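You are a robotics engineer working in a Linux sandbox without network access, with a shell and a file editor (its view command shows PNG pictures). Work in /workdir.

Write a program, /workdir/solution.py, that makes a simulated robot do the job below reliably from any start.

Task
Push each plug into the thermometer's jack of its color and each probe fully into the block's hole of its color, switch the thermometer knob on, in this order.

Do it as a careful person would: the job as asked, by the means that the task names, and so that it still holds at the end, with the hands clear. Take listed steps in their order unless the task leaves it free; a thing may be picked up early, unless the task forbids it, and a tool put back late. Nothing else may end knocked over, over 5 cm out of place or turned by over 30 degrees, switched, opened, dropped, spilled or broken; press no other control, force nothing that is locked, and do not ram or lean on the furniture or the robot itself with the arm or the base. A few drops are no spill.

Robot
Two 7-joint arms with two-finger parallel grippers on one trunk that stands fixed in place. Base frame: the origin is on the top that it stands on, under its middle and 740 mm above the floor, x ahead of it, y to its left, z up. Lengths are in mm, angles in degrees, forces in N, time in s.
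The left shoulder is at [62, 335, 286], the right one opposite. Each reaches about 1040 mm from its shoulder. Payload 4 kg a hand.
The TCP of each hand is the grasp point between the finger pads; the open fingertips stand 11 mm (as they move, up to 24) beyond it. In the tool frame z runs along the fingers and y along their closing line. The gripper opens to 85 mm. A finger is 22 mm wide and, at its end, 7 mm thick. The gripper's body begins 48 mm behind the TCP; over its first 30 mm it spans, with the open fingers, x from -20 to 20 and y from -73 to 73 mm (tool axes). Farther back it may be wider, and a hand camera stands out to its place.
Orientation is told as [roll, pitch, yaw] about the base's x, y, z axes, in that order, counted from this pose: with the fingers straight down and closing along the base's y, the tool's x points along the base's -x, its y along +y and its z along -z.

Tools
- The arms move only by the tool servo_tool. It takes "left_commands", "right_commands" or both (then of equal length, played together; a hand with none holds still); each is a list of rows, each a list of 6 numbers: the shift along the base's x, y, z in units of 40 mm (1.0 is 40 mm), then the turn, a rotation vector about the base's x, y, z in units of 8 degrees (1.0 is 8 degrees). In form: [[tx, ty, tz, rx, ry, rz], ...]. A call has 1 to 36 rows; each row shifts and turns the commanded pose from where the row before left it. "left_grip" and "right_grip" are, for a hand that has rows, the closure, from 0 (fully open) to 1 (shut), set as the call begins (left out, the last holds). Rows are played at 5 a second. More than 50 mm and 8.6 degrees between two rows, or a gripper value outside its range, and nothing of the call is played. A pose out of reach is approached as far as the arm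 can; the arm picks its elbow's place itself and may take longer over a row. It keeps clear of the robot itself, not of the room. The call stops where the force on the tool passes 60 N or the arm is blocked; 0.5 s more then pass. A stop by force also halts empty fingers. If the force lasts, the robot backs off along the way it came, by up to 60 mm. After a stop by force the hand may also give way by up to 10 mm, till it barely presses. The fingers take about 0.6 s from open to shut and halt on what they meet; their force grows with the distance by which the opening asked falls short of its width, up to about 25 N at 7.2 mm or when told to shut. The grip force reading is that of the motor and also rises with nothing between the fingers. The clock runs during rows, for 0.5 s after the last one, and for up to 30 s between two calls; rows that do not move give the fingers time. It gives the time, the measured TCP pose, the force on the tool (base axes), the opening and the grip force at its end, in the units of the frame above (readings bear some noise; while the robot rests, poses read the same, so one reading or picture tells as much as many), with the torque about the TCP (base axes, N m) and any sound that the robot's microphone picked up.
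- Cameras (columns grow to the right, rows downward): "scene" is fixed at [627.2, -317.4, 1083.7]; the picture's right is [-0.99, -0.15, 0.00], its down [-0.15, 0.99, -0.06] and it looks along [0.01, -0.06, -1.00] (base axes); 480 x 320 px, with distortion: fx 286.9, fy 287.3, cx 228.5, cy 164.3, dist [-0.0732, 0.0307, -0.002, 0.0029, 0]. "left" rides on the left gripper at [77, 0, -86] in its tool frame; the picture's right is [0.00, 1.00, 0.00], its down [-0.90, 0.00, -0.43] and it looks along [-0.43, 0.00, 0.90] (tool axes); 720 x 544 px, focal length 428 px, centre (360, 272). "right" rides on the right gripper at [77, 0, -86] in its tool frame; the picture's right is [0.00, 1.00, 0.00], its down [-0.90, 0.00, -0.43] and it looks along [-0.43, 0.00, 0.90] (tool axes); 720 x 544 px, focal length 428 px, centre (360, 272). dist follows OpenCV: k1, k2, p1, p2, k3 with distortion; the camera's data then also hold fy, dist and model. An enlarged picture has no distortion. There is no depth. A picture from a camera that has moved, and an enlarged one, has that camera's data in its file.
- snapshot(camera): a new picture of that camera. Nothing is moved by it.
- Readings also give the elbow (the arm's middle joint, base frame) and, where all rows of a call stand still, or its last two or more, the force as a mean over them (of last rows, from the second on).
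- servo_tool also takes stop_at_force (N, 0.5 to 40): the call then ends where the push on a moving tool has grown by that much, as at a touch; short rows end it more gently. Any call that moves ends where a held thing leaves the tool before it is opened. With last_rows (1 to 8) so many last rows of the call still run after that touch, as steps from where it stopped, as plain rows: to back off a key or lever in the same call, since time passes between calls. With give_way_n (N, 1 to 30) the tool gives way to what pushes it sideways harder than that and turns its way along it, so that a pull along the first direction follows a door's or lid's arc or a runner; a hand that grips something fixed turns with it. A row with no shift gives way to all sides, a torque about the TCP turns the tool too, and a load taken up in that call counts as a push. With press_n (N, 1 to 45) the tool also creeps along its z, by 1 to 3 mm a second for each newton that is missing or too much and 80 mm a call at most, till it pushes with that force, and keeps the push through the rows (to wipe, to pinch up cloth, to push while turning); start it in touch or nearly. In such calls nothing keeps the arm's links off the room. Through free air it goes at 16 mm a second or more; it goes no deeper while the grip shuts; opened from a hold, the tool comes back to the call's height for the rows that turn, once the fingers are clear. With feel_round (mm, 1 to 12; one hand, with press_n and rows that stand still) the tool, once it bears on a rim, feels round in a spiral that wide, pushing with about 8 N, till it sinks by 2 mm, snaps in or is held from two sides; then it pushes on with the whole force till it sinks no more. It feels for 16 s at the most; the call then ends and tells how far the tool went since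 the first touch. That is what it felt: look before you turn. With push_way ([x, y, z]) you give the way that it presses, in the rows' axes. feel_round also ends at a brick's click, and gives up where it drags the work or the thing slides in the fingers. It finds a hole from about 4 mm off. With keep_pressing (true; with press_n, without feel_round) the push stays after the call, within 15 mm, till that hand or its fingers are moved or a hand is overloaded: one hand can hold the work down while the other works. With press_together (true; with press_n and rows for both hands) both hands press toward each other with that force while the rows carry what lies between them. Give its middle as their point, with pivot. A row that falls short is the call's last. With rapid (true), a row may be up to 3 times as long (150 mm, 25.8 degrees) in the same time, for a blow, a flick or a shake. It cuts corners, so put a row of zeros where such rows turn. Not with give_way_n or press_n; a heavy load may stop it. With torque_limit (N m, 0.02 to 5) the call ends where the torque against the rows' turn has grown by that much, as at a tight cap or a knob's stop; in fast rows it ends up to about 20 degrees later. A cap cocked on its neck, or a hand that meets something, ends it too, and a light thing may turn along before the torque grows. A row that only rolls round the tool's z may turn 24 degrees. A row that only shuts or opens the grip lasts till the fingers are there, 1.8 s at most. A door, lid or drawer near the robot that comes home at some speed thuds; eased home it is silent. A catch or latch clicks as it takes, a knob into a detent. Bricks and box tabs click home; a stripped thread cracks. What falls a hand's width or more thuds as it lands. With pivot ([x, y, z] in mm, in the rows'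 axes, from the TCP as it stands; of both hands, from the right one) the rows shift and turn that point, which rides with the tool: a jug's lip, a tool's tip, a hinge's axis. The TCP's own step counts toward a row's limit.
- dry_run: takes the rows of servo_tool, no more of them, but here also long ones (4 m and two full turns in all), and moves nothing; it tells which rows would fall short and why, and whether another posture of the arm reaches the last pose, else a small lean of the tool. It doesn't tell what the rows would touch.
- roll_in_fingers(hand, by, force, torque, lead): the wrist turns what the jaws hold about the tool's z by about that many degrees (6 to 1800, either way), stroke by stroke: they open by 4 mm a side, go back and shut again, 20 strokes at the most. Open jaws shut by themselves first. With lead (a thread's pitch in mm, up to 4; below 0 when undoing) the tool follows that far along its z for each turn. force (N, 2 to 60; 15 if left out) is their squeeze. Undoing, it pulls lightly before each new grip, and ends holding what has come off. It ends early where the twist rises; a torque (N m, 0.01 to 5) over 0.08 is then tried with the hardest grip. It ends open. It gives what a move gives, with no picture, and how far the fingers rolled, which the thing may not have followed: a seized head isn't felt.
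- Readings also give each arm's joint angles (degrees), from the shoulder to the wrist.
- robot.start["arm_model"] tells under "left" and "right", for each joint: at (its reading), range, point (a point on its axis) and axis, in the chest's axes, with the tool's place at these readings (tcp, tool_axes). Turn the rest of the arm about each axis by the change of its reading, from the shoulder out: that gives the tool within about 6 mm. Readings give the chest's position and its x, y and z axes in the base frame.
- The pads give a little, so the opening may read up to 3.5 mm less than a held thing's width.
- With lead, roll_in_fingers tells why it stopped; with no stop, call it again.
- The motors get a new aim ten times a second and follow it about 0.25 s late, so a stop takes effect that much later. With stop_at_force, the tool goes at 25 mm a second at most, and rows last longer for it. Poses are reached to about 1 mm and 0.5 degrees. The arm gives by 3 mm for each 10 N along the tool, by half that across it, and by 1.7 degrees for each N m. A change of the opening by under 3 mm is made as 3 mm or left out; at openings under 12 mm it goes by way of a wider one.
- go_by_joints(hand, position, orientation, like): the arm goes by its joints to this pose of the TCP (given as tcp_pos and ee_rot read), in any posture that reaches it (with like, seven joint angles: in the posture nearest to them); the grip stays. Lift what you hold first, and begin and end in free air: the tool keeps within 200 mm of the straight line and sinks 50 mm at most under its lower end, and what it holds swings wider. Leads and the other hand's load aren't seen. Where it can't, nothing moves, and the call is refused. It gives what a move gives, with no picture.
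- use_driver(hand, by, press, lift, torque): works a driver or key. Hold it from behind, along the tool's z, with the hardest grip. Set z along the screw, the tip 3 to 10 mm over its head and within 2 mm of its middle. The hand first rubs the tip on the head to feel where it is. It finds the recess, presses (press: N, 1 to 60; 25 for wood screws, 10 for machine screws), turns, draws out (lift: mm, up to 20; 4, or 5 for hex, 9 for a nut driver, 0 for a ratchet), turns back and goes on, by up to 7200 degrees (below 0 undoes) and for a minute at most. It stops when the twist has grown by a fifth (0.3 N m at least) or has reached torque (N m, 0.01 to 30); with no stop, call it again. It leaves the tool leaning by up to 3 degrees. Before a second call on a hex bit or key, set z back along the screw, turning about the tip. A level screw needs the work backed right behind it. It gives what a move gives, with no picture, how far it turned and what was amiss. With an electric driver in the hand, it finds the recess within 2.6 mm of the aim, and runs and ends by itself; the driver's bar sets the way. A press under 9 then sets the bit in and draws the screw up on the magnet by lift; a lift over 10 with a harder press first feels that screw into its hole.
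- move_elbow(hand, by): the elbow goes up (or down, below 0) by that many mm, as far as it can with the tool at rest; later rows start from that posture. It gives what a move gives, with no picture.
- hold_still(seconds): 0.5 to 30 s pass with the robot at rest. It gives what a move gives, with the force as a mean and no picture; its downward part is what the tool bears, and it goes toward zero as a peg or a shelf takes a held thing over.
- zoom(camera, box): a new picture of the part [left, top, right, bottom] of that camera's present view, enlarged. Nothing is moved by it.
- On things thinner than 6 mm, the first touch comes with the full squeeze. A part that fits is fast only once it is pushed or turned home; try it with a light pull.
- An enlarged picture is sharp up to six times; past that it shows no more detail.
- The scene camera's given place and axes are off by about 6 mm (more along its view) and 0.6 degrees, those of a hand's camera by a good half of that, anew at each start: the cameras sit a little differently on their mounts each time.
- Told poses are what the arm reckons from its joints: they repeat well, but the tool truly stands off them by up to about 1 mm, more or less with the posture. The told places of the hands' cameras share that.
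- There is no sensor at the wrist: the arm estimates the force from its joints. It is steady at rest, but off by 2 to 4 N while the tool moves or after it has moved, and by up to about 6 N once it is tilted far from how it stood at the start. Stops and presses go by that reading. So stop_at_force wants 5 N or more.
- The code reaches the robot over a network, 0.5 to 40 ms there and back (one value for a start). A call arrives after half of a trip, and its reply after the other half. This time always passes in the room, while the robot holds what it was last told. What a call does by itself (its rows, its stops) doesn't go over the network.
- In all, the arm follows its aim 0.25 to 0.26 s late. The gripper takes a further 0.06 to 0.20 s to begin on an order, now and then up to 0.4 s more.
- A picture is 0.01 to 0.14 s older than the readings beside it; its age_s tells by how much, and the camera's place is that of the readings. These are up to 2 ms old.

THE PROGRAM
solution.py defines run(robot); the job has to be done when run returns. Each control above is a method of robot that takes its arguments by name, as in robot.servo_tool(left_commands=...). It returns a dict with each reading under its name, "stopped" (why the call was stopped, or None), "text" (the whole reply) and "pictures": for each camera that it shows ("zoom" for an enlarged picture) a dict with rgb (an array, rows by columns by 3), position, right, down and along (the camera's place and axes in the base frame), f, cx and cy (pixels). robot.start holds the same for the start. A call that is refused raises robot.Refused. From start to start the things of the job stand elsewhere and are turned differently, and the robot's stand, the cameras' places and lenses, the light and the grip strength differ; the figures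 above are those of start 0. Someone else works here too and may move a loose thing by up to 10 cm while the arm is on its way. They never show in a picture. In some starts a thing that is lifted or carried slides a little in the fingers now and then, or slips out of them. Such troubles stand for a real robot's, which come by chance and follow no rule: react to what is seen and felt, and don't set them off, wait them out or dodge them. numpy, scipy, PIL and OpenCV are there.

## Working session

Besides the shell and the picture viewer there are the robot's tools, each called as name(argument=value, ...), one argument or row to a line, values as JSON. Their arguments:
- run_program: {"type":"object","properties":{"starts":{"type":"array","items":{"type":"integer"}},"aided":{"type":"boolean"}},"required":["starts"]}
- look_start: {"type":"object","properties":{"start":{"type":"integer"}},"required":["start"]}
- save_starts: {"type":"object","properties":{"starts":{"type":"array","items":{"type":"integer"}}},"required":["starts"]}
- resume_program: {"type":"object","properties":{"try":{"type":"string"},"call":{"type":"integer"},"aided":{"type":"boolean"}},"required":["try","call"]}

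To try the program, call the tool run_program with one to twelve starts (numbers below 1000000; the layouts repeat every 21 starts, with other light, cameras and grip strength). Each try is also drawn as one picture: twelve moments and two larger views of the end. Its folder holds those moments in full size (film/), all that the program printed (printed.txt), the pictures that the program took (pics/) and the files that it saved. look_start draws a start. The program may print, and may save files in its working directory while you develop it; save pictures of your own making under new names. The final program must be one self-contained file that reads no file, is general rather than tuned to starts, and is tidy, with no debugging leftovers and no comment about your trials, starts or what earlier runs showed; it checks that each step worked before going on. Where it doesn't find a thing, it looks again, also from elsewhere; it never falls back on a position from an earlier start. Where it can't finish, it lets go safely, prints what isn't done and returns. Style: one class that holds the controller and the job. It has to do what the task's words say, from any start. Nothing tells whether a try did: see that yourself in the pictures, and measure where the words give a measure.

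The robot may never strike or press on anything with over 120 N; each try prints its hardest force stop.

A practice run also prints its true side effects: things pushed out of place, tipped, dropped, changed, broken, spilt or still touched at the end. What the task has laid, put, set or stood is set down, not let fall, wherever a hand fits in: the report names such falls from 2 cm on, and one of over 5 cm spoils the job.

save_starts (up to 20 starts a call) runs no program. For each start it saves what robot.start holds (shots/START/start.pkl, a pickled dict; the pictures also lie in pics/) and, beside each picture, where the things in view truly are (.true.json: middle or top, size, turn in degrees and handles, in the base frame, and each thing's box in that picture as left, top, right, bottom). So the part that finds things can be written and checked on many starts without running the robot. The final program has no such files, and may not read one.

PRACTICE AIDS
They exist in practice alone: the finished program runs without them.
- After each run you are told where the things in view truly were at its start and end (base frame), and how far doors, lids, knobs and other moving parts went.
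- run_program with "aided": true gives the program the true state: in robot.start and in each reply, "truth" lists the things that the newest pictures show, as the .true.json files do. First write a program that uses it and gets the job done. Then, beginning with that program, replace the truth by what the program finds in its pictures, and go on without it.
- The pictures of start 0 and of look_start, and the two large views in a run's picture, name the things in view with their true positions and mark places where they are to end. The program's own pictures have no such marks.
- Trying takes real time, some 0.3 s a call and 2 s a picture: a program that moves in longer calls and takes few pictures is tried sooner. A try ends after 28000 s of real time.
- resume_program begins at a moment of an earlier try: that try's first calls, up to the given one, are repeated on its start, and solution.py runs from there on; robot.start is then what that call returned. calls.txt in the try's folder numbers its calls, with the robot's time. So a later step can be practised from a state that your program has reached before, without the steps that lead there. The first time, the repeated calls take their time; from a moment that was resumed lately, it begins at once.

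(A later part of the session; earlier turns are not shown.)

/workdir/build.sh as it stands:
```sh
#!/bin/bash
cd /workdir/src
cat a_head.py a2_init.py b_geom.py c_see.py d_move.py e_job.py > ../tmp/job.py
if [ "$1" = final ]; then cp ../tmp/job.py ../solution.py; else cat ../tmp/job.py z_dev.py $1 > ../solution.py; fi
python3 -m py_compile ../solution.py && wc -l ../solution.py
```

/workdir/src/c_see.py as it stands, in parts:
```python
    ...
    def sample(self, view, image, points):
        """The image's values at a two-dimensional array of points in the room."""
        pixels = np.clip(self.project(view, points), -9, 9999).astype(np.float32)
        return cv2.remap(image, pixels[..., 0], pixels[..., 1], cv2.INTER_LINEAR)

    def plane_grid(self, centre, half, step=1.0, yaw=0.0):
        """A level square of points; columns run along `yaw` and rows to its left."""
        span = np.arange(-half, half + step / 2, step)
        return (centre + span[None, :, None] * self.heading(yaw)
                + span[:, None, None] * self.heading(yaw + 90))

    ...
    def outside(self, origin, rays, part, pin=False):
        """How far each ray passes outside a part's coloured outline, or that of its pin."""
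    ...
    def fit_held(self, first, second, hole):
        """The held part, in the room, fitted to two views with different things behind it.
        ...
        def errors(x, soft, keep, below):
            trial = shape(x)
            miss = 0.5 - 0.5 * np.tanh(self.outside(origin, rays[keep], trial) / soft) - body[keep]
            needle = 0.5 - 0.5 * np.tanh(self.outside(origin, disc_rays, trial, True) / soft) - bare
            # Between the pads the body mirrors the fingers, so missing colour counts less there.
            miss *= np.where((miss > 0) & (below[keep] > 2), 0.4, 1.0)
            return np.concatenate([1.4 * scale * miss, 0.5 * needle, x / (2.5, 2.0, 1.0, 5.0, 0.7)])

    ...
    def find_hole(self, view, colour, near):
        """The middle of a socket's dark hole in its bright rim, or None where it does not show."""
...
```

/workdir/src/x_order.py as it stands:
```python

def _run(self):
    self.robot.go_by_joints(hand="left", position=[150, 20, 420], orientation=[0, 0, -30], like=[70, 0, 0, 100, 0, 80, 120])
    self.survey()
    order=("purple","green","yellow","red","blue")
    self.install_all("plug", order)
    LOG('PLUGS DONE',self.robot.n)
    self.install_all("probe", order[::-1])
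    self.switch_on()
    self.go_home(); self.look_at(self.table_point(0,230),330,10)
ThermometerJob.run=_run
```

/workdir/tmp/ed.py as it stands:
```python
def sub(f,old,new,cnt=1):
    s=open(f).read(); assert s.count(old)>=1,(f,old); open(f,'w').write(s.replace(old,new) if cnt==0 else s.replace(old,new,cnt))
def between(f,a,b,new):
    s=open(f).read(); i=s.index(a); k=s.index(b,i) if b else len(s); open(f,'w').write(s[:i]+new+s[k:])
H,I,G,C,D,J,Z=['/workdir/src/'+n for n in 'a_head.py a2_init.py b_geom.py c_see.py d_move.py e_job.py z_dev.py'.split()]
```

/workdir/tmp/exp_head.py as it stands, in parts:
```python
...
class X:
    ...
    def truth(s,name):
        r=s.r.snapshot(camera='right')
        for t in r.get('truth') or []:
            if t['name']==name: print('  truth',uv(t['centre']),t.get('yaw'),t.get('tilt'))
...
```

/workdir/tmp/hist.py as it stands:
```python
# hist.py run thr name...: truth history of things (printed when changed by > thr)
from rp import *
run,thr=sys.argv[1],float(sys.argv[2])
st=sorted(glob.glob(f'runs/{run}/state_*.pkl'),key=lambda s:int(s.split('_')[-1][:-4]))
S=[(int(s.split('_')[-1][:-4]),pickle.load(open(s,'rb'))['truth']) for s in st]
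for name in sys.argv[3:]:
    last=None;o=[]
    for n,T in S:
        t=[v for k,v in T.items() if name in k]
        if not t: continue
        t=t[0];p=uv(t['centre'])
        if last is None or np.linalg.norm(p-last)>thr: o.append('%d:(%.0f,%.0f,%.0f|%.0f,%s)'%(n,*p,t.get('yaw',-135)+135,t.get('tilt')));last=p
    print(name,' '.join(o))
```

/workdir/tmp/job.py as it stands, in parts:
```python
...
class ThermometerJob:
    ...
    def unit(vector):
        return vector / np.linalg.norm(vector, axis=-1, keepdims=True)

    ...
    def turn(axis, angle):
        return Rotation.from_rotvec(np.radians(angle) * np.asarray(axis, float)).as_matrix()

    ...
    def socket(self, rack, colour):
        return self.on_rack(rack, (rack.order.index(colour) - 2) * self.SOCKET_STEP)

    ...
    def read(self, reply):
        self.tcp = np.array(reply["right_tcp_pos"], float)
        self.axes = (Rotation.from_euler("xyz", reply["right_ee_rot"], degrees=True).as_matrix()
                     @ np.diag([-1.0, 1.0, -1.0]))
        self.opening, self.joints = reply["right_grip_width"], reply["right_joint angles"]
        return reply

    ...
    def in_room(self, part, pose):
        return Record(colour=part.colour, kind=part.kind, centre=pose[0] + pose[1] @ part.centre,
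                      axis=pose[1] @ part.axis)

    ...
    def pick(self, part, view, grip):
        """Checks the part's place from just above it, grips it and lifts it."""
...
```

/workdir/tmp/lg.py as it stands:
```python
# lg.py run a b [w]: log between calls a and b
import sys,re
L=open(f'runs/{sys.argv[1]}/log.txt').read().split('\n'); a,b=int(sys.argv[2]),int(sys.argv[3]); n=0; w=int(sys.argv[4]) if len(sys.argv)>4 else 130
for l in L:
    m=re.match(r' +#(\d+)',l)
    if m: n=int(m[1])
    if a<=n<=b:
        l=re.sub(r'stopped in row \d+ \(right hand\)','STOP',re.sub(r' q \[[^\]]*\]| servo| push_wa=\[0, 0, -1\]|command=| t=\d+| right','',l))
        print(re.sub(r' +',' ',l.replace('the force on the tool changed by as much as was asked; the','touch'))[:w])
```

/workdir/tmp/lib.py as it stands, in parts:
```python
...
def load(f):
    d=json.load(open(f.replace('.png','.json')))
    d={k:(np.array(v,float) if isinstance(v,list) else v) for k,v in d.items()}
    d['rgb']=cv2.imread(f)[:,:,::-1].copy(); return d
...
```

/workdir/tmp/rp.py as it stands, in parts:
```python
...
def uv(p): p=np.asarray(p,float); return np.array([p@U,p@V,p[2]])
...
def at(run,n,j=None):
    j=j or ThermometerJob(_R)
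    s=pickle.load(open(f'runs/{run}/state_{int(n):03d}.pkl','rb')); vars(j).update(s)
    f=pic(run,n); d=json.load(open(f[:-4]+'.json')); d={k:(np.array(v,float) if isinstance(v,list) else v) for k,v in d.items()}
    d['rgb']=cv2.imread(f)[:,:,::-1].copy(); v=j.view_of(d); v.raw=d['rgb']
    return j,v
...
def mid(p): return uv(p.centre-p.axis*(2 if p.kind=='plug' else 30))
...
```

```bash
cd /workdir; python3 tmp/lg.py 011_start1 12 57 120 | grep -v snapshot; python3 tmp/hist.py 011_start1 2 "purple plug" | cut -c1-600
```

```text
 #12 3 grip=0.0 [699.8 115.3 123.8] F [3.2 1.2 1.3] w 85.1 
> sweep (((purple,plug)))
 #13 10 [618.4 90.1 346.5] F [1.3 0.4 1.8] w 85.1 
loose (<red probe c=[944. 118.8 7. ] hd=97 sl=0 m=0.06>,<yellow plug c=[908.4 222.4 6. ] hd=109 sl=-0 m=0.09>,<yellow pr
> install ((purple,plug))
> inspect ((purple,plug))
 #15 9 [559.5 85.6 143.4] F [2.6 0.9 0.6] w 85.1 
< inspect (<purple plug c=[559.2 156.3 6. ] hd=89 sl=0 m=0.06>,<view 16>)
 truth [559.3 153.4 6. ] hd 89.0 tilt 90 err [-0.2 0.8 -0. ]
< choose_grip <grip 38 20 6 cost 18>
> pick (<purple plug c=[559.2 156.3 6. ] hd=89 sl=0 m=0.06>,<view 16>,<grip 38 20 6 cost 18>)
 #17 3 grip=0.47 [559.7 85.8 143.5] F [2.4 0.6 1.3] w 45.2 
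 #18 13 [557.1 170. 81.1] F [ 1.6 1.9 -2.7] w 45.2 
 #20 3 grip=0.63 [557.1 169.9 81.3] F [ 1.6 1.9 -2.6] w 31.2 
 #21 3 [555.9 170.3 41.9] F [ 0.8 1.4 -2.3] w 31.2 
 #22 7 stop_at=6 [556.1 170.8 25.1] F [-0.2 1.1 0.8] w 31.2 STOP: touch 
 #23 1 [555.8 170.7 26.2] F [-0.3 0.7 -0.4] w 31.2 
 #24 4 grip=1.0 [555.7 170.6 26.3] F [-0.4 0.6 -0.6] w 12.0 
 #25 4 [556.8 170.4 70.9] F [ 1.1 2.4 -1.6] w 12.0 
> seat ()
 #26 17 [796.4 86.6 129.9] F [2.2 0.1 1.7] w 12.0 
 #28 9 [793.9 182.1 100.5] F [3.7 2. 0.7] w 12.0 
< find_hole [793.2 197.7 34. ]
< fit_held <purple plug c=[793.5 200.2 84.6] hd=92 sl=83 m=24.58>
 truth [792.7 202.9 80. ] hd 84.0 tilt 3 err [ 0.8 -2.9 2.6]
 #30 4 [793.9 181.7 100.1] F [3.5 1.1 1.1] w 12.0 
< find_hole [793. 197.8 34. ]
< fit_held <purple plug c=[793.2 202.1 86.2] hd=-78 sl=89 m=21.95>
 truth [792.7 204.4 82. ] hd 85.0 tilt 7 err [ 0.6 -2.3 2.2]
 #32 1 [793.9 177.1 91.4] F [1.9 0.4 0.6] w 12.0 
 #33 4 stop_at=6 [793.6 177.6 79.4] F [3.3 1.7 2.6] w 12.0 
 #34 2 [793.5 177.5 80.2] F [3.1 1.7 3.2] w 12.0 
 #35 5 stop_at=6 [793.6 177. 77.6] F [2.3 0.8 3.6] w 12.0 STOP: touch 
 #36 3 press_n=12 feel_ro=4 [797.4 178.7 72.2] F [2.2 0.1 9.3] w 12.0 
< enter False
 #37 5 [797.1 179.3 95.9] F [2.2 0.8 0.8] w 12.0 
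 #38 8 [796.6 87.5 131.2] F [1.9 1.1 0.5] w 12.0 
 #40 9 [794.2 181.7 100.2] F [2.3 0.7 2. ] w 12.0 
< find_hole [793.1 197.9 34. ]
< fit_held <purple plug c=[793.1 202.4 85.7] hd=-75 sl=89 m=27.93>
 truth [793.4 206.5 86. ] hd 86.0 tilt 20 err [-0.3 -4.1 -2.3]
 #42 1 [794.8 176.2 91.9] F [2.5 0.6 3.6] w 12.0 
 #43 4 stop_at=6 [794.2 176.6 80.4] F [2.8 1.1 2.8] w 12.0 
 #44 2 [794.6 178.1 81.5] F [3. 1.6 1.8] w 12.0 
 #45 5 stop_at=6 [794.6 178. 73.1] F [3.3 0.6 0.8] w 12.0 STOP: touch 
 #46 3 press_n=12 feel_ro=4 [797.8 178.3 67.5] F [ 2.3 -1.6 8.7] w 12.0 STOP: it sank and bears again, or is held from t
< enter True
 #47 8 press_n=18 [797.4 179.3 56.2] F [-0.8 -0.6 11.4] w 11.6 
 #48 8 press_n=18 [797.5 179.3 56.2] F [-3.3 -0.6 18. ] w 11.6 
 #49 8 press_n=18 [797.5 179.3 56.2] F [-3.2 -0.5 17.8] w 11.6 
 #50 8 press_n=24 [797.5 179.4 56.2] F [-4.7 -1.6 23.4] w 11.6 
 #51 8 press_n=30 [797.6 179.3 56. ] F [-6. -2.8 29.2] w 11.6 
 #53 3 grip=0.71 [797.5 179.3 56.1] F [1.4 1.5 1.7] w 24.9 
 #54 3 [800.4 136.3 65.7] F [2.8 2.4 2.4] w 24.9 
 #56 3 [805. 86.3 98.3] F [3. 1.1 0.6] w 24.9 
< standing_out None
 #57 3 grip=0.0 [804.8 86.7 97.9] F [3. 1.2 0.6] w 85.1 
> sweep (((green,plug)))
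purple plug 3:(559,153,6|89,90) 27:(795,107,110|84,3) 29:(793,203,80|84,3) 31:(793,204,82|85,7) 39:(795,112,117|86,20) 41:(793,206,86|86,20) 52:(795,208,46|90,53) 55:(805,158,50|95,55) 59:(588,65,335|59,12) 61:(534,76,7|290,85)
```

```bash
cd /workdir; python3 tmp/lg.py 011_start10 134 147 150; grep -E '^ +#(13[6-9]|14[0-6]) ' runs/011_start10/log.txt | grep -o '#[0-9]*\| q \[[^]]*\]' | tr '\n' ' '; echo; grep -n '!!' -B12 runs/011_start4/log.txt | head -14 | cut -c1-170
```

```text
 #134 snapshot
 #135 11 [856.9 63.9 301.9] F [-0.1 0.1 -0.6] w 85.2 
 #136 snapshot
loose (<red probe c=[935.4 111.2 7. ] hd=94 sl=-0 m=0.05>,<yellow probe c=[834.9 165.1 7. ] hd=153 sl=-0 m=0.08>,<green probe c=[441.8 153.3 7. ] hd=1
> install ((red,plug))
> inspect ((red,plug))
 #137 8 [923.7 76. 144.1] F [-1. -1.1 -0.1] w 85.2 
 #138 snapshot
< inspect (<red plug c=[979.7 120. 6. ] hd=95 sl=0 m=0.05>,<view 138>)
 truth [980. 117.4 6. ] hd 94.0 tilt 90 err [-0.2 0.6 -0. ]
< choose_grip None
< choose_grip <grip -20 -15 0 cost 12>
> pick (<red plug c=[979.7 120. 6. ] hd=95 sl=0 m=0.05>,<view 138>,<grip -20 -15 0 cost 12>)
 #139 3 grip=0.47 [923.6 75.8 144.2] F [-1. -1.2 -0.1] w 45.2 
> unwind ([923.6 75.8 190. ],[[ 0.9 -0.1 0.4]
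 [-0.1 -1. -0. ]
 [ 0.4 0. -0.9]])
 #140 3 [923.5 75.7 190.2] F [ 0.4 0.1 -0.2] w 45.2 
 #141 go_by hand=right positio=[706.7, -599.5, 190.0] orienta=[0.2000000000000003, 23.5, 174.50000000000003] like=[-31.463624199856074, 44.10934223361
> unwind ([923.8 75.4 190. ],[[ 0.9 -0.1 0.4]
 [-0.1 -1. -0. ]
 [ 0.4 0. -0.9]])
 #142 1 [923.6 75.4 189.9] F [-1.3 -0.1 -1.5] w 45.2 
 #143 go_by hand=right positio=[706.5, -599.9, 190.0] orienta=[0.30000000000000676, 23.599999999999994, 174.5] like=[-31.457972769834107, 44.027944056
> unwind ([923.7 75.4 190. ],[[ 0.9 -0.1 0.4]
 [-0.1 -1. -0. ]
 [ 0.4 0. -0.9]])
 #144 1 [923.7 75.4 189.9] F [-1.3 -0.1 -1.5] w 45.2 
 #145 go_by hand=right positio=[706.5, -599.8, 190.0] orienta=[0.30000000000000676, 23.599999999999994, 174.5] like=[-31.44826584337843, 44.0217382342
!! pick the hand does not get where it is sent
 #146 3 grip=0.0 [923.6 75.4 189.9] F [-1.3 -0.1 -1.5] w 85.2 
> sweep (((red,plug)))
 #147 13 [603.4 90.8 345.9] F [-0.5 0.2 -0.6] w 85.2 
#136 #137  q [  -4   53   47   72  122  -55 -125] #138 #139  q [  -4   53   47   72  122  -55 -125] #140  q [  -4   50   48   69  126  -60 -129] #141  q [-32  44 -11  68   0  46  20] #142  q [-32  44 -11  68   0  46  20] #143  q [-32  44 -11  68   0  46  20] #144  q [-32  44 -11  68   0  46  20] #145  q [-32  44 -11  68   0  46  20] #146  q [-32  44 -11  68   0  46  20] 
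337-    #223 t=396 servo command=3 [941.9 126.9 190.1] q [-41  61 -48  46  29  65  32] F [ 1.2  1.2 -0.2] w 45.1 
338-    #224 t=398 go_by hand=right positio=[756.0, -576.8, 190.0] orienta=[0.2000000000000003, 23.40000000000001, -159.79999999999998] like=[-33.33919202597901, 54.70424
339-> unwind ([941.9 126.7 190.5],[[ 0.9  0.3  0.4]
340- [ 0.3 -0.9  0.1]
341- [ 0.4  0.  -0.9]])
342-    #225 t=399 servo command=1 [942.  126.6 190. ] q [-33  55 -20  47   0  62  44] F [-0.  -0.2 -1. ] w 45.1 
343-    #226 t=400 go_by hand=right positio=[755.6, -576.4, 190.5] orienta=[0.2000000000000003, 23.5, -159.89999999999998] like=[-33.424320834235296, 54.521314385375405, 
344-> unwind ([942.  126.6 190.1],[[ 0.9  0.3  0.4]
345- [ 0.3 -0.9  0.1]
346- [ 0.4  0.  -0.9]])
347-    #227 t=400 servo command=1 [942.  126.6 190.1] q [-33  55 -20  47   0  62  44] F [-0.  -0.3 -1. ] w 45.1 
348-    #228 t=401 go_by hand=right positio=[755.6, -576.6, 190.1] orienta=[0.2000000000000003, 23.5, -159.89999999999998] like=[-33.44081155911994, 54.552340267644546, -
349:!! pick the hand does not get where it is sent
--
```

```bash
cd /workdir; python3 tmp/pv.py 011_start1 2.2 6 27 29 31 39 41 52 crop=310,220,410,430
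```

```text
(no output)
```

View /workdir/tmp/a.png

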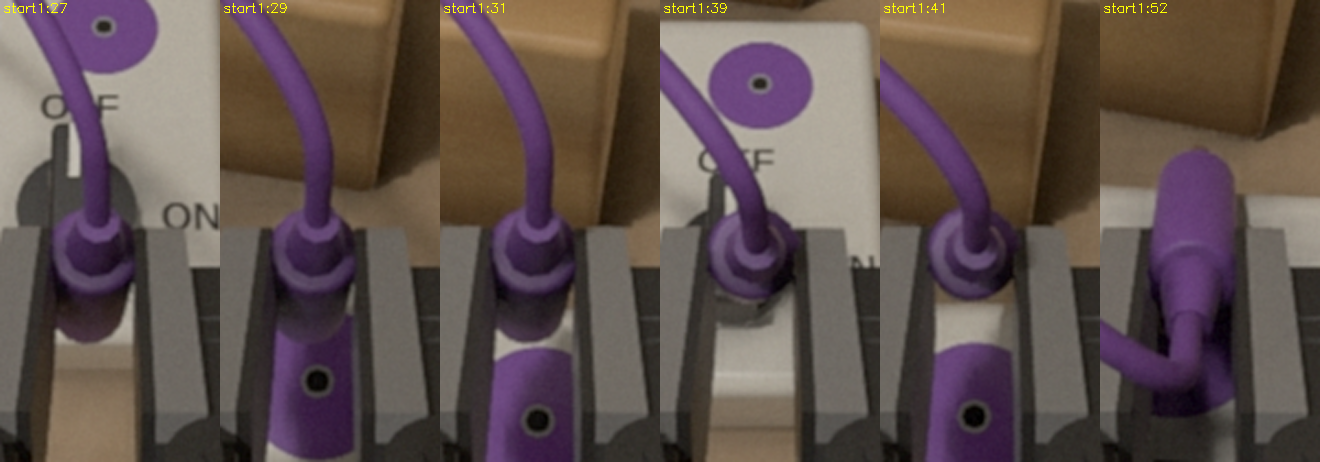

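```bash
cd /workdir; ./build.sh x_order.py >/dev/null; cat > tmp/heldset.py <<'E'
from rp import *
def cases(runs):
    for run in runs:
        L=open(f'runs/{run}/log.txt').read().split('\n'); snaps=[]; grip=None;k=0
        for l in L:
            m=re.match(r' +#(\d+) snap',l)
            if m: snaps.append(int(m[1]))
            m=re.match(r'> pick.*<grip (\S+) (\S+) (\S+)',l)
            if m: grip=m.groups()
            if l.startswith('> seat'): snaps=[];k=0
            if l.startswith('< enter'): snaps=[];k=10
            if l.startswith('< fit_held'):
                yield run,snaps[0],snaps[-1],grip,k; k+=1
if __name__=='__main__':
    runs=[r.split('/')[-1] for r in sorted(glob.glob('runs/011*'))]
    for run,a,b,grip,k in cases(runs):
        j,v1=at(run,a); j,v2=at(run,b); h=j.held
        t=j.truth.get(h.colour+' '+h.kind)
        hole=j.socket(j.racks[h.kind],h.colour); s=j.find_hole(v2,h.colour,hole); hole=hole if s is None else s
        p0=j.in_room(h,v2.tool); p=j.fit_held(v1,v2,hole); tc=uv(t['centre'])
        print(run[9:],b,h.colour[:3],h.kind[:2],'/'.join(grip),k,'prior',mid(p0)-tc,'fit',mid(p)-tc,'tilt',t['tilt'],'fitpitch %.0f m %.0f'%(np.degrees(uv(p.axis)[1]),p.misfit))
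E
cd /workdir; python3 tmp/heldset.py
```

```text
0 29 pur pl 33/0/6 0 prior [ 1.3 -0.8  2.2] fit [ 3.1 -0.8  2.6] tilt 1 fitpitch 2 m 15
0 61 gre pl 33/0/6 0 prior [ 1.  -0.6  1.9] fit [ 2.7 -0.4  2.2] tilt 0 fitpitch 0 m 13
0 107 yel pl 33/0/6 0 prior [0.6 1.1 3.7] fit [2.5 0.4 3.6] tilt 5 fitpitch 3 m 12
0 155 red pl 33/0/6 0 prior [1.1 0.9 4.3] fit [3.7 0.2 3.2] tilt 1 fitpitch 1 m 17
0 166 red pl 33/0/6 10 prior [3.5 1.3 1.3] fit [2.4 1.1 2.4] tilt 4 fitpitch 2 m 9
0 230 blu pl 33/0/6 0 prior [1.3 1.5 2. ] fit [3.2 0.6 1.9] tilt 6 fitpitch 3 m 14
0 240 blu pl 33/0/6 10 prior [3.7 1.3 0.2] fit [3.4 1.4 0.4] tilt 4 fitpitch 1 m 13
0 272 blu pr 33/-10/0 0 prior [0.5 0.6 0.2] fit [ 2.4  2.8 -1.8] tilt 2 fitpitch -2 m 84
0 274 blu pr 33/-10/0 1 prior [ 1.8  2.3 -2. ] fit [ 1.7  2.6 -2.9] tilt 0 fitpitch -0 m 76
0 306 red pr 33/-10/7 0 prior [-1.2  1.2 -1.5] fit [ 2.  -0.9 -1.5] tilt 1 fitpitch 2 m 83
0 317 red pr 33/-10/7 10 prior [ 2.3 -0.6 -4.1] fit [ 3.7  2.3 -3.7] tilt 2 fitpitch -3 m 86
0 319 red pr 33/-10/7 11 prior [ 3.5  1.2 -4.5] fit [ 3.5  1.4 -4.3] tilt 2 fitpitch -0 m 72
1 29 pur pl 38/20/6 0 prior [ 0.7 -0.5  4.2] fit [ 0.8 -2.9  2.6] tilt 3 fitpitch 7 m 25
1 31 pur pl 38/20/6 1 prior [ 0.7 -2.9  2.4] fit [ 0.6 -2.3  2.2] tilt 7 fitpitch -1 m 22
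1 41 pur pl 38/20/6 10 prior [ 0.4 -4.5 -1.9] fit [-0.3 -4.1 -2.3] tilt 20 fitpitch -1 m 28
1 73 gre pl 23/0/6 0 prior [0.4 0.  0.9] fit [-0.2  0.1 -0.6] tilt 1 fitpitch -0 m 11
1 115 yel pl 33/0/6 0 prior [0.1 0.3 1.9] fit [-0.7  0.4  0.9] tilt 1 fitpitch 0 m 14
1 161 red pl 28/0/3 0 prior [0.6 0.6 1.7] fit [ 0.4  0.4 -0.4] tilt 1 fitpitch -0 m 9
1 208 blu pl 33/0/6 0 prior [0.6 1.  1.3] fit [-0.1  0.9 -0.5] tilt 1 fitpitch -1 m 20
1 240 blu pr 33/-20/7 0 prior [ 0.7  0.2 -0.8] fit [-0.1  1.1 -1.9] tilt 1 fitpitch -1 m 26
1 271 red pr 33/0/7 0 prior [-0.1  0.6 -1.2] fit [-0.1  1.1 -1.8] tilt 0 fitpitch -0 m 23
10 44 pur pl 33/0/6 0 prior [-0.6  1.1 -0.1] fit [-0.2  0.6 -2.3] tilt 4 fitpitch 0 m 23
10 75 gre pl 33/0/6 0 prior [-0.3  0.9  1.1] fit [ 0.4  0.4 -0.4] tilt 1 fitpitch 1 m 15
10 120 yel pl 33/0/6 0 prior [-0.3  1.   0.4] fit [ 0.5  0.5 -0.2] tilt 2 fitpitch 0 m 19
4 29 pur pl 33/0/6 0 prior [1.2 0.2 1.1] fit [0.2 0.  0.4] tilt 1 fitpitch 1 m 12
4 60 gre pl 33/0/6 0 prior [ 0.9 -0.6  2.6] fit [-0.1 -0.9  2.4] tilt 1 fitpitch 1 m 11
4 102 yel pl 28/0/6 0 prior [0.4 0.5 1.6] fit [-0.7  0.4 -0.1] tilt 1 fitpitch 0 m 11
4 149 red pl 28/0/6 0 prior [1.1 0.2 1.1] fit [0.5 0.2 0.9] tilt 3 fitpitch 1 m 11
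4 159 red pl 28/0/6 10 prior [-0.2 -0.9 -0.4] fit [-0.7 -0.4  0.1] tilt 1 fitpitch -1 m 10
4 205 blu pl 33/0/6 0 prior [0.4 0.1 2.3] fit [-0.6  0.2  1.1] tilt 1 fitpitch 0 m 22
5 43 pur pl 33/0/6 0 prior [ 0.2 -0.3  1.3] fit [-0.4 -0.4  0.6] tilt 0 fitpitch 1 m 13
5 54 pur pl 33/0/6 10 prior [-0.6  0.4 -2.5] fit [-0.6  0.1 -1.4] tilt 3 fitpitch 2 m 9
5 84 gre pl 23/10/6 0 prior [0.3 1.2 0.7] fit [-0.4  0.6 -1.1] tilt 3 fitpitch 2 m 12
5 127 yel pl 28/0/6 0 prior [-0.  -0.2  0.1] fit [-0.5 -0.  -0.7] tilt 1 fitpitch -0 m 14
5 231 red pl 33/0/6 0 prior [0.3 1.  0.9] fit [-0.4  0.4  0.9] tilt 4 fitpitch 3 m 9
5 241 red pl 33/0/6 10 prior [-0.2 -0.9 -1.1] fit [-0.1 -0.2 -1.4] tilt 2 fitpitch -2 m 17
5 273 blu pl 33/-10/6 0 prior [0.1 0.2 0.1] fit [-0.6 -0.2 -0.6] tilt 2 fitpitch 1 m 13
5 303 blu pr 33/0/7 0 prior [-0.3  0.  -0.4] fit [-0.3  1.  -1.6] tilt 1 fitpitch -1 m 80
5 348 red pr 28/0/7 0 prior [-0.2 -0.   0.6] fit [-0.7  0.5 -0.7] tilt 0 fitpitch -1 m 53
5 395 yel pr 28/0/7 0 prior [0.  1.1 2. ] fit [-0.3  1.9 -1.6] tilt 1 fitpitch -2 m 65
5 428 gre pr 33/0/7 0 prior [ 0.4 -0.3 -0.9] fit [-0.6  0.4 -1.4] tilt 1 fitpitch -0 m 78
5 458 pur pr 33/0/7 0 prior [-0.1  0.8  0.6] fit [ 0.   1.3 -0.9] tilt 1 fitpitch -0 m 63
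```

```bash
cd /workdir; for a in "0 155 162" "0 230 236" "4 149 155" "5 43 50" "5 231 237" "0 306 313"; do set -- $a; echo "== $1"; python3 tmp/lg.py 011_start$1 $2 $3 125 | grep -v 'snapshot\|truth'; done; grep -h '^mount' runs/0{07,08,09,10,11}_start0/log.txt | cut -c1-60
```

```text
== 0
< find_hole [623.7 141.9 34. ]
< fit_held <red plug c=[626.7 145.2 85.2] hd=72 sl=89 m=16.54>
 #156 1 [620.3 121.7 91.4] F [-2.5 -0.5 -1.1] w 12.2 
 #157 4 stop_at=6 [620.3 121.8 79.6] F [-2.5 -0.8 -0.8] w 12.2 
 #158 2 [619. 120.8 79.9] F [-1.6 0.2 -0.3] w 12.2 
 #159 2 [620.3 121.8 79.8] F [-1.9 -0.6 -0.7] w 12.2 
 #160 5 stop_at=6 [620.3 122.6 78.7] F [-2.8 -0.9 -0.5] w 12.2 STOP: touch 
 #161 3 press_n=12 feel_ro=4 [623. 125.4 66. ] F [-2.5 -0.3 8. ] w 12.2 
< enter False
 #162 6 [626.9 123.5 96.5] F [-2.3 -0.4 -1.5] w 12.2 
== 0
< find_hole [754.9 131. 34. ]
< fit_held <blue plug c=[757.7 134.3 86.9] hd=85 sl=87 m=13.91>
 #231 1 [750.5 109.9 88.5] F [-2.9 1.1 -0.4] w 12.2 
 #232 4 stop_at=6 [750.9 109.7 77.5] F [-2.5 1. -0.8] w 12.2 
 #233 2 [751.6 110.4 77.7] F [-2.6 0.9 -1. ] w 12.2 
 #234 5 stop_at=6 [751.1 110.9 70. ] F [-2.7 1.1 -2.3] w 12.2 STOP: touch 
 #235 3 press_n=12 feel_ro=4 [747.8 112.9 63.8] F [-2.8 0.1 8. ] w 12.2 
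< enter False
 #236 6 [747.3 113.9 93.6] F [-3.8 -0.1 -1. ] w 12.2 
== 4
< find_hole [623.5 193.8 34. ]
< fit_held <red plug c=[623.4 198.9 85.9] hd=74 sl=89 m=11.37>
 #150 1 [623.5 171.4 87.9] F [ 1.2 2.6 -1.5] w 11.9 
 #151 4 stop_at=6 [623.9 171.8 77.6] F [ 0.6 0.9 -0.7] w 11.9 
 #152 2 [623.8 172.5 77.5] F [ 0.8 0.7 -1.4] w 11.9 
 #153 5 stop_at=6 [624. 172.2 69.4] F [ 0.1 1.4 -2.9] w 11.9 STOP: touch 
 #154 3 press_n=12 feel_ro=4 [621.6 171.3 64.4] F [1.2 1.1 6.9] w 11.9 
< enter False
 #155 6 [617.8 173.2 93.7] F [ 2.3 1.7 -1.4] w 11.9 
== 5
< find_hole [790.6 191.5 34. ]
< fit_held <purple plug c=[790.1 196.2 85.6] hd=83 sl=89 m=12.74>
 #44 1 [792.7 170.3 90.5] F [-0.8 -0.8 0.2] w 12.0 
 #45 4 stop_at=6 [792.4 170. 78.7] F [-0.7 0. 1.1] w 12.0 
 #46 2 [793.2 170.2 79.6] F [-1. 0. 0.7] w 12.0 
 #47 2 [792.1 171.3 79.9] F [-0.8 0.1 0.1] w 12.0 
 #48 5 stop_at=6 [792.2 171.2 74.6] F [-0.6 0.4 -0.9] w 12.0 STOP: touch 
 #49 3 press_n=12 feel_ro=4 [790.3 174.6 63.8] F [-0.3 0.1 7.8] w 11.5 
< enter False
 #50 7 [790.3 174.2 94.7] F [-1.4 0.3 -0.9] w 11.5 
== 5
< find_hole [620.4 174.4 34. ]
< fit_held <red plug c=[619. 177.2 85.9] hd=94 sl=87 m=9.20>
 #232 1 [622.8 153.4 89.5] F [-1.6 1.2 0.1] w 11.5 
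 #233 4 stop_at=6 [623.5 153.5 77.7] F [-1.5 -0.4 0.2] w 11.5 
 #234 2 [622.8 153.6 78.1] F [-0.4 -0.4 0. ] w 11.5 
 #235 5 stop_at=6 [623. 153.6 69.1] F [ 0.8 -0.1 -1.7] w 11.5 STOP: touch 
 #236 3 press_n=12 feel_ro=4 [626.7 150. 62.9] F [-0.9 0.6 7.9] w 12.0 
< enter False
 #237 6 [624. 148.1 95. ] F [-1.8 0.3 -1.6] w 12.0 
== 0
< find_hole [645.5 314.5 80. ]
< fit_held <red probe c=[654.5 307.1 193.5] hd=69 sl=88 m=83.47>
 #307 2 [640.1 294.7 198.2] F [-3.8 -0.6 -0.8] w 16.7 
 #308 4 stop_at=6 [638.9 295.4 186.5] F [-3.1 -0.3 1.5] w 16.7 
 #309 2 [640.4 295.6 186.6] F [-3. -0.3 0.5] w 16.7 
 #310 2 [639. 296.3 186.2] F [-2.5 -0.1 -0.2] w 16.7 
 #311 5 stop_at=6 [638.9 296. 181.5] F [-3. -0.2 2.1] w 16.7 STOP: touch 
 #312 3 press_n=12 feel_ro=4 [637.9 297.1 177.9] F [-3. -0.1 8.2] w 16.7 
< enter False
 #313 5 [636.7 296.8 202.6] F [-2.8 -0.4 -1.5] w 16.7 
mount [-0.5 -1.9  0.1 -0.4 -0.2 -0.1] (<rack plug [705.2 211
mount [-0.3 -1.7  0.1 -0.3 -0.2 -0.1] (<rack plug [705.3 211
mount [-0.1 -1.3  0.4 -0.3 -0.3 -0.1] (<rack plug [705.3 211
mount [ 0.3 -1.7  0.2 -0.3 -0.3 -0.2] (<rack plug [705.7 211grep: runs/007_start0/log.txt: No such file or directory
```

```bash
cd /workdir; cat > tmp/t20.py <<'E'
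from heldset import *
runs=[r.split('/')[-1] for r in sorted(glob.glob('runs/011*'))]
ims=[];cs=[c for c in cases(runs)]
sel=[c for c in cs if c[4]==0 or c[2]==41][::2][:16]+[c for c in cs if c[2]==41][:2]
for run,a,b,grip,k in sel:
    j,v1=at(run,a); j,v2=at(run,b); h=j.held
    w=np.s_[290:400,335:385]
    A,B=[(255*(v.raw[:,:,::-1]/255.)**0.8).astype(np.uint8)[w] for v in (v1,v2)]
    M=np.minimum(v1.masks[h.colour],v2.masks[h.colour])[w]
    Dd=np.linalg.norm(np.log(v1.rgb)*2-np.log(v2.rgb)*2,axis=2)[w]
    X=np.dstack([M*0,M,np.clip(Dd/0.8,0,1)])*255
    ims.append(cv2.resize(np.hstack([A,B,X.astype(np.uint8)]),None,fx=1.5,fy=1.5))
out(ims,6)
E
python3 tmp/t20.py
```

```text
(no output)
```

View /workdir/tmp/a.png

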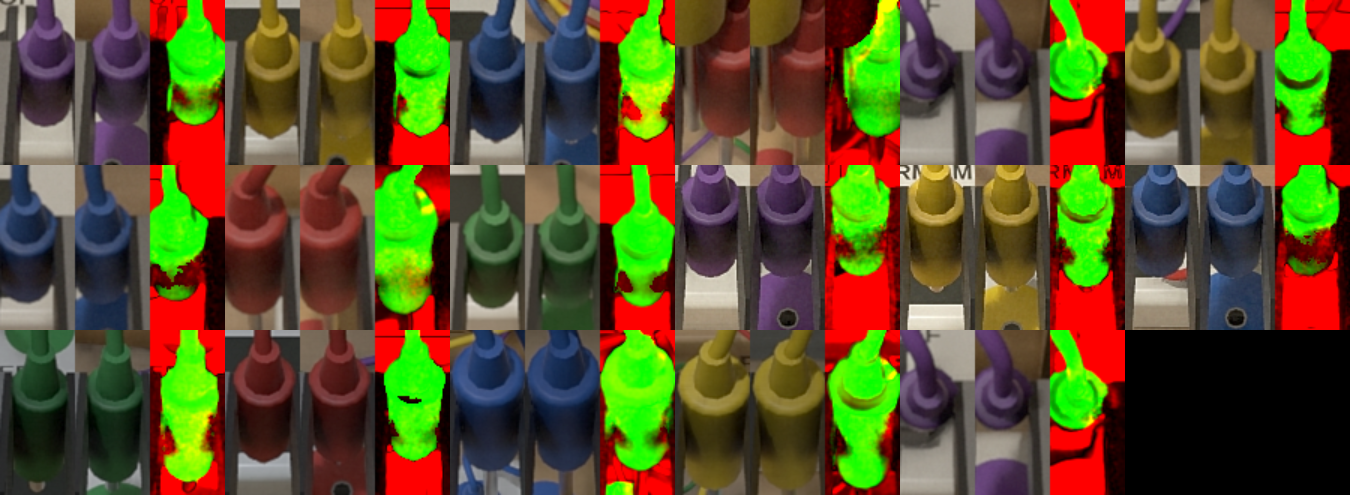

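```bash
cd /workdir; python3 - <<'E'
import sys; sys.path.insert(0,'tmp')
from ed import *
between(C,'    def fit_held(','    def find_hole(','''    def fit_held(self, first, second, hole):
        """The held part, in the room, fitted to two views with different things behind it.

        Its body is the colour that both views share; what changes between them lies behind it.
        A needle shows against the disc round `hole`.
        """
        part, axes = self.in_room(self.held, second.tool), second.tool[1]
        half, origin = self.PARTS[part.kind].half, second.origin
        ways = np.stack([part.axis, axes[:, 1], np.cross(part.axis, axes[:, 1])])
        window, scale = np.s_[190:450:2, 310:410], np.linalg.norm(part.centre - origin) / second.f
        free = second.open[window].ravel() > 0
        rays = (second.rays[window].reshape(-1, 3) @ second.axes.T)[free]
        body = np.minimum(first.masks[part.colour], second.masks[part.colour])[window].ravel()[free]
        change = np.linalg.norm(2 * np.log(first.rgb / second.rgb), axis=2)[window].ravel()[free]
        # Between the pads the body mirrors the fingers, so colour that is missing counts little
        # unless something behind it shows there.
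        behind = 0.2 + 0.8 * np.clip((change - 0.4) / 0.4, 0, 1)
        disc = self.plane_grid(hole, 12.5, 0.5)
        radius = np.linalg.norm(disc - hole, axis=2)
        others = sum(mask for name, mask in second.masks.items() if name != part.colour)
        shown = ((radius > 3.8) & (radius < 12.5) & (self.sample(second, second.open - others, disc) > 0.7)
                 & (part.kind == "probe"))
        disc_rays = self.unit(disc - origin)[shown]
        bare = 1 - self.sample(second, second.masks[part.colour], disc)[shown]

        def shape(x):
            axis = self.unit(self.turn(axes[:, 1], x[3]) @ part.axis + np.radians(x[4]) * axes[:, 1])
            return Record(colour=part.colour, kind=part.kind, axis=axis,
                          centre=part.centre + x[:3] @ ways + half / 2 * (part.axis - axis))

        def errors(x, soft, keep):
            trial = shape(x)
            miss = 0.5 - 0.5 * np.tanh(self.outside(origin, rays[keep], trial) / soft) - np.minimum(1.5 * body[keep], 1)
            needle = 0.5 - 0.5 * np.tanh(self.outside(origin, disc_rays, trial, True) / soft) - bare
            miss *= np.where(miss > 0, behind[keep], 1.0)
            return np.concatenate([1.4 * scale * miss, 0.5 * needle, np.arcsinh(x / (2.5, 2.0, 1.0, 5.0, 0.7))])

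        def below(x):
            """Which rays pass less than 10 mm above the rear end, and so miss the cord."""
            trial = shape(x)
            normal = np.cross(axes[:, 1], trial.centre + half * trial.axis - origin)
            return rays @ normal * np.sign(normal @ second.axes[:, 1]) > -10

        fits = []
        for slide, pitch in product((0, -8, 8), (0, -6, 6, -15, 15, -28, 28)):
            x = np.array([slide, 0, 0, pitch, 0], float)
            for soft, margin in ((1.5, 9), (0.5, 3)):
                keep = (self.outside(origin, rays, shape(x)) < margin) & below(x)
                x = least_squares(errors, x, args=(soft, keep), method="lm", max_nfev=70, xtol=1e-3, ftol=1e-3).x
            fits.append((np.sum(errors(x, 0.5, below(x) | (self.outside(origin, rays, shape(x)) < 1)) ** 2), *x))
        return Record(**vars(shape(np.array(min(fits)[1:]))), misfit=min(fits)[0])

''')
E
./build.sh x_order.py; sed -i "s/'prior',mid(p0)-tc,//" tmp/heldset.py; python3 tmp/heldset.py | cut -c1-75 | paste - - 
```

```text
1221 ../solution.py
0 29 pur pl 33/0/6 0 fit [2.6 0.3 3.1] tilt 1 fitpitch -0 m 14	0 61 gre pl 33/0/6 0 fit [ 2.7 -0.2  2.4] tilt 0 fitpitch 0 m 14
0 107 yel pl 33/0/6 0 fit [2.1 0.7 3.8] tilt 5 fitpitch 3 m 10	0 155 red pl 33/0/6 0 fit [3.3 0.6 3.2] tilt 1 fitpitch -0 m 17
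0 166 red pl 33/0/6 10 fit [2.3 1.6 2.5] tilt 4 fitpitch 2 m 12	0 230 blu pl 33/0/6 0 fit [3.1 0.7 1.9] tilt 6 fitpitch 3 m 19
0 240 blu pl 33/0/6 10 fit [3.4 1.4 0.5] tilt 4 fitpitch 1 m 22	0 272 blu pr 33/-10/0 0 fit [2.5 2.2 2. ] tilt 2 fitpitch -2 m 76
0 274 blu pr 33/-10/0 1 fit [1.9 2.3 0.1] tilt 0 fitpitch -0 m 68	0 306 red pr 33/-10/7 0 fit [ 2.1  2.6 -0.3] tilt 1 fitpitch -0 m 66
0 317 red pr 33/-10/7 10 fit [2.5 3.5 1.4] tilt 2 fitpitch -5 m 67	0 319 red pr 33/-10/7 11 fit [ 2.9  2.9 -2.3] tilt 2 fitpitch 2 m 54
1 29 pur pl 38/20/6 0 fit [-0.5  4.9  6. ] tilt 3 fitpitch -36 m 21	1 31 pur pl 38/20/6 1 fit [-0.5  2.6  4. ] tilt 7 fitpitch -37 m 17
1 41 pur pl 38/20/6 10 fit [-0.5  1.7  0.8] tilt 20 fitpitch -27 m 21	1 73 gre pl 23/0/6 0 fit [-0.   0.3 -0.2] tilt 1 fitpitch -1 m 9
1 115 yel pl 33/0/6 0 fit [-0.4  0.8  1.6] tilt 1 fitpitch -0 m 13	1 161 red pl 28/0/3 0 fit [ 0.6  0.5 -0.1] tilt 1 fitpitch -0 m 9
1 208 blu pl 33/0/6 0 fit [-0.2  1.1  0.3] tilt 1 fitpitch -0 m 14	1 240 blu pr 33/-20/7 0 fit [-0.   1.3 -1.2] tilt 1 fitpitch -1 m 19
1 271 red pr 33/0/7 0 fit [-0.1  1.3 -1.4] tilt 0 fitpitch -0 m 23	10 44 pur pl 33/0/6 0 fit [-0.6  1.6 -2.2] tilt 4 fitpitch -4 m 18
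10 75 gre pl 33/0/6 0 fit [ 0.2  0.8 -0.1] tilt 1 fitpitch 0 m 15	10 120 yel pl 33/0/6 0 fit [ 0.3  0.7 -0. ] tilt 2 fitpitch 0 m 17
4 29 pur pl 33/0/6 0 fit [0.2 0.3 0.8] tilt 1 fitpitch 0 m 10	4 60 gre pl 33/0/6 0 fit [ 0.1 -0.6  2.5] tilt 1 fitpitch 1 m 11
4 102 yel pl 28/0/6 0 fit [-0.4  0.5  0.5] tilt 1 fitpitch 0 m 8	4 149 red pl 28/0/6 0 fit [0.5 0.4 1.1] tilt 3 fitpitch 0 m 9
4 159 red pl 28/0/6 10 fit [-0.3 -0.1  0.6] tilt 1 fitpitch -2 m 11	4 205 blu pl 33/0/6 0 fit [-0.5  0.6  1.9] tilt 1 fitpitch -1 m 14
5 43 pur pl 33/0/6 0 fit [-0.3  0.   1.1] tilt 0 fitpitch -0 m 12	5 54 pur pl 33/0/6 10 fit [-0.5  0.7 -1.2] tilt 3 fitpitch 3 m 8
5 84 gre pl 23/10/6 0 fit [-0.3  0.7 -0.6] tilt 3 fitpitch 2 m 11	5 127 yel pl 28/0/6 0 fit [-0.5  0.1 -0.1] tilt 1 fitpitch -0 m 8
5 231 red pl 33/0/6 0 fit [-0.3  0.7  0.9] tilt 4 fitpitch 3 m 10	5 241 red pl 33/0/6 10 fit [-0.1  0.2 -0.7] tilt 2 fitpitch -2 m 12
5 273 blu pl 33/-10/6 0 fit [-0.5  0.1 -0.1] tilt 2 fitpitch 2 m 12	5 303 blu pr 33/0/7 0 fit [-0.5  0.9 -0. ] tilt 1 fitpitch -1 m 83
5 348 red pr 28/0/7 0 fit [-0.4  0.3  1. ] tilt 0 fitpitch -0 m 52	5 395 yel pr 28/0/7 0 fit [-0.   1.1  1.3] tilt 1 fitpitch -2 m 67
5 428 gre pr 33/0/7 0 fit [-0.5  0.4 -1. ] tilt 1 fitpitch -0 m 82	5 458 pur pr 33/0/7 0 fit [0.2 1.1 0.6] tilt 1 fitpitch -0 m 66
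```

```bash
cd /workdir; cat > tmp/t21.py <<'E'
from rp import *
for run in ['011_start0','011_start1','011_start4','011_start5','011_start10']:
    L=open(f'runs/{run}/log.txt').read().split('\n'); o=[]
    for i,l in enumerate(L):
        if l.startswith('< find_hole ['): hole=np.array(l[13:-1].split(),float)
        if l.startswith('< fit_held'): name=' '.join(l[12:].split()[:2])
        if l.startswith('< enter True'):
            n=[m[1] for m in (re.match(r' +#(\d+) snap',k) for k in L[i:i+12]) if m][0]
            t=pickle.load(open(f'runs/{run}/state_{int(n):03d}.pkl','rb'))['truth'][name]
            o.append(str((hole-uv(t['centre']))[:2]))
    print(run,*o)
E
python3 tmp/t21.py
```

```text
011_start0 [2.  1.5] [3.  0.6] [2.5 2. ] [2.7 1.9] [3.3 0.7] [2.4 1.6] [3.5 1.7]
011_start1 [ -1.7 -10. ] [-0.8  0.3] [-1.2 -0.5] [-0.8 -0.2] [-0.7  0.7] [-0.3  0. ] [-0.6 -0.1]
011_start4 [ 0.3 -0.7] [-1.3  0.8] [0.  0.3] [0.6 2.3] [0.1 0.7]
011_start5 [-0.7  0.1] [-0.1 -0. ] [-0.6  0.2] [-0.3 -0.4] [-0.4  0.7] [-0.7  0.2] [-0.2 -1.2] [0.1 0.3] [-0.4  0.4] [-1.4  0.7]
011_start10 [-1.3  1.4] [0.1 0.2] [0. 0.]
```

```bash
cd /workdir; python3 - <<'E'
import sys; sys.path.insert(0,'tmp')
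from ed import *
sub(C,'''        # Between the pads the body mirrors the fingers, so colour that is missing counts little
        # unless something behind it shows there.
        behind = 0.2 + 0.8 * np.clip((change - 0.4) / 0.4, 0, 1)
''','''        # Between the pads the body mirrors the fingers: there it is dull, but does not change.
        shade = second.shade[window].ravel()[free]
        dull = (shade < np.average(shade, weights=body + 1e-6) + 0.3) & (np.abs(rays @ axes[:, 1]) < 0.05)
        body = np.clip(np.maximum(1.5 * body, dull * (0.8 - change) / 0.4), 0, 1)
''')
sub(C,''' - np.minimum(1.5 * body[keep], 1)
''',''' - body[keep]
''')
sub(C,'''            miss *= np.where(miss > 0, behind[keep], 1.0)
''','')
E
./build.sh x_order.py; python3 tmp/heldset.py | cut -c1-75 | sed 's/fitpitch/p/; s/ fit / /' | paste - - 
```

```text
1221 ../solution.py
0 29 pur pl 33/0/6 0 [1.6 3.2 4.3] tilt 1 p -37 m 67	0 61 gre pl 33/0/6 0 [ 1.6 -1.   2.6] tilt 0 p 3 m 54
0 107 yel pl 33/0/6 0 [1.1 0.3 4.7] tilt 5 p 3 m 76	0 155 red pl 33/0/6 0 [1.7 2.7 6.8] tilt 1 p -36 m 70
0 166 red pl 33/0/6 10 [1.4 1.1 3.2] tilt 4 p 2 m 41	0 230 blu pl 33/0/6 0 [1.7 0.2 2.5] tilt 6 p 4 m 72
0 240 blu pl 33/0/6 10 [2.4 0.8 1. ] tilt 4 p 1 m 64	0 272 blu pr 33/-10/0 0 [ 2.1  2.6 -1. ] tilt 2 p -3 m 116
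0 274 blu pr 33/-10/0 1 [ 1.5  2.5 -2.3] tilt 0 p -0 m 114	0 306 red pr 33/-10/7 0 [ 4.3 27.8  8.2] tilt 1 p -39 m 112
0 317 red pr 33/-10/7 10 [ 4.2 25.9  5.7] tilt 2 p -39 m 95	0 319 red pr 33/-10/7 11 [ 2.8  3.8 -4.4] tilt 2 p 2 m 94
1 29 pur pl 38/20/6 0 [-0.1  2.1  4.5] tilt 3 p -31 m 31	1 31 pur pl 38/20/6 1 [0.  2.7 4.5] tilt 7 p -37 m 32
1 41 pur pl 38/20/6 10 [-0.3  1.3  1.3] tilt 20 p -27 m 29	1 73 gre pl 23/0/6 0 [ 0.2  0.2 -0.3] tilt 1 p -1 m 30
1 115 yel pl 33/0/6 0 [-0.1  0.5  1.2] tilt 1 p -0 m 52	1 161 red pl 28/0/3 0 [ 0.8  0.3 -0.2] tilt 1 p 1 m 14
1 208 blu pl 33/0/6 0 [ 0.2  1.1 -0.5] tilt 1 p -0 m 22	1 240 blu pr 33/-20/7 0 [ 0.2  1.4 -1.8] tilt 1 p -1 m 47
1 271 red pr 33/0/7 0 [ 0.2  1.6 -2.1] tilt 0 p -0 m 52	10 44 pur pl 33/0/6 0 [-0.8  3.7  0.2] tilt 4 p -34 m 19
10 75 gre pl 33/0/6 0 [ 0.1  0.7 -0. ] tilt 1 p 0 m 26	10 120 yel pl 33/0/6 0 [-0.2  3.1  2.1] tilt 2 p -36 m 29
4 29 pur pl 33/0/6 0 [0.6 0.2 0.8] tilt 1 p -0 m 21	4 60 gre pl 33/0/6 0 [ 0.7 -0.9  2.2] tilt 1 p 1 m 22
4 102 yel pl 28/0/6 0 [-0.1  0.4  0.4] tilt 1 p -0 m 19	4 149 red pl 28/0/6 0 [0.7 0.2 1.3] tilt 3 p 1 m 15
4 159 red pl 28/0/6 10 [ 0.1 -0.2  0.7] tilt 1 p -2 m 22	4 205 blu pl 33/0/6 0 [-0.2  0.2  1.8] tilt 1 p -1 m 29
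5 43 pur pl 33/0/6 0 [-0.1 -0.   1.1] tilt 0 p -0 m 26	5 54 pur pl 33/0/6 10 [-0.3  0.6 -1.1] tilt 3 p 3 m 10
5 84 gre pl 23/10/6 0 [-0.1  0.7 -0.9] tilt 3 p 1 m 24	5 127 yel pl 28/0/6 0 [-0.3 -0.1 -0.3] tilt 1 p 0 m 26
5 231 red pl 33/0/6 0 [-0.1  0.7  0.8] tilt 4 p 3 m 21	5 241 red pl 33/0/6 10 [ 0.1  0.1 -0.9] tilt 2 p -3 m 32
5 273 blu pl 33/-10/6 0 [-0.2  0.1 -0.1] tilt 2 p 2 m 23	5 303 blu pr 33/0/7 0 [-0.3  1.  -1.4] tilt 1 p -1 m 95
5 348 red pr 28/0/7 0 [-0.7  1.  -1. ] tilt 0 p -0 m 68	5 395 yel pr 28/0/7 0 [ 0.7 25.9 18.6] tilt 1 p -47 m 118
5 428 gre pr 33/0/7 0 [-0.6  0.6 -1.6] tilt 1 p -0 m 95	5 458 pur pr 33/0/7 0 [ 0.   1.3 -0.8] tilt 1 p -0 m 70
```

```bash
cd /workdir; python3 - <<'E'
import sys; sys.path.insert(0,'tmp')
from ed import *
sub(C,'''        # Between the pads the body mirrors the fingers: there it is dull, but does not change.
        shade = second.shade[window].ravel()[free]
        dull = (shade < np.average(shade, weights=body + 1e-6) + 0.3) & (np.abs(rays @ axes[:, 1]) < 0.05)
        body = np.clip(np.maximum(1.5 * body, dull * (0.8 - change) / 0.4), 0, 1)
''','''        # Between the pads the body mirrors the fingers, so colour that is missing counts little
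        # unless something behind it shows there.
        body, behind = np.minimum(1.5 * body, 1), 0.2 + 0.8 * np.clip((change - 0.4) / 0.4, 0, 1)
''')
sub(C,'''            return np.concatenate([1.4 * scale''','''            miss *= np.where(miss > 0, behind[keep], 1.0)
            return np.concatenate([1.4 * scale''')
between(C,'            fits.append((np.sum(errors(x, 0.5, below','    def find_hole','''            fits.append((np.sum(errors(x, 0.5, np.s_[:]) ** 2), np.sum(errors(x, 0.5, below(x)) ** 2), *x))
        _, misfit, *x = min(fits)
        return Record(**vars(shape(np.array(x))), misfit=misfit)

''')
E
./build.sh x_order.py; python3 tmp/heldset.py | cut -c1-75 | sed 's/fitpitch/p/; s/ fit / /' | awk '{p=$(NF-2); if (p>4||p<-4||$1==1||$4=="pr") print}' | paste - - 
```

```text
1222 ../solution.py
0 272 blu pr 33/-10/0 0 [2.6 2.1 2.5] tilt 2 p -2 m 78	0 274 blu pr 33/-10/0 1 [1.9 2.2 0.7] tilt 0 p -0 m 70
0 306 red pr 33/-10/7 0 [ 2.1  2.6 -0.3] tilt 1 p -0 m 66	0 317 red pr 33/-10/7 10 [2.5 3.2 0.3] tilt 2 p -3 m 67
0 319 red pr 33/-10/7 11 [ 2.9  2.9 -2.3] tilt 2 p 2 m 54	1 29 pur pl 38/20/6 0 [-0.2  0.5  5.3] tilt 3 p 8 m 25
1 31 pur pl 38/20/6 1 [-0.1  0.8  3. ] tilt 7 p 4 m 26	1 41 pur pl 38/20/6 10 [-0.5  1.7  0.8] tilt 20 p -27 m 21
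1 73 gre pl 23/0/6 0 [-0.   0.2  0.3] tilt 1 p -0 m 8	1 115 yel pl 33/0/6 0 [-0.4  0.8  1.6] tilt 1 p -0 m 13
1 161 red pl 28/0/3 0 [ 0.6  0.5 -0.1] tilt 1 p -0 m 9	1 208 blu pl 33/0/6 0 [-0.2  1.1  0.3] tilt 1 p -0 m 14
1 240 blu pr 33/-20/7 0 [-0.   1.3 -1.2] tilt 1 p -1 m 19	1 271 red pr 33/0/7 0 [-0.   1.3 -1.2] tilt 0 p -0 m 26
4 102 yel pl 28/0/6 0 [-0.2  0.3  2.9] tilt 1 p 6 m 21	5 303 blu pr 33/0/7 0 [-0.5  0.9 -0. ] tilt 1 p -1 m 83
5 348 red pr 28/0/7 0 [-0.3  0.2  1.5] tilt 0 p -0 m 54	5 395 yel pr 28/0/7 0 [0.1 0.8 2.4] tilt 1 p -1 m 68
5 428 gre pr 33/0/7 0 [-0.5  0.4 -1. ] tilt 1 p -0 m 82	5 458 pur pr 33/0/7 0 [0.2 1.1 0.6] tilt 1 p -0 m 66
```

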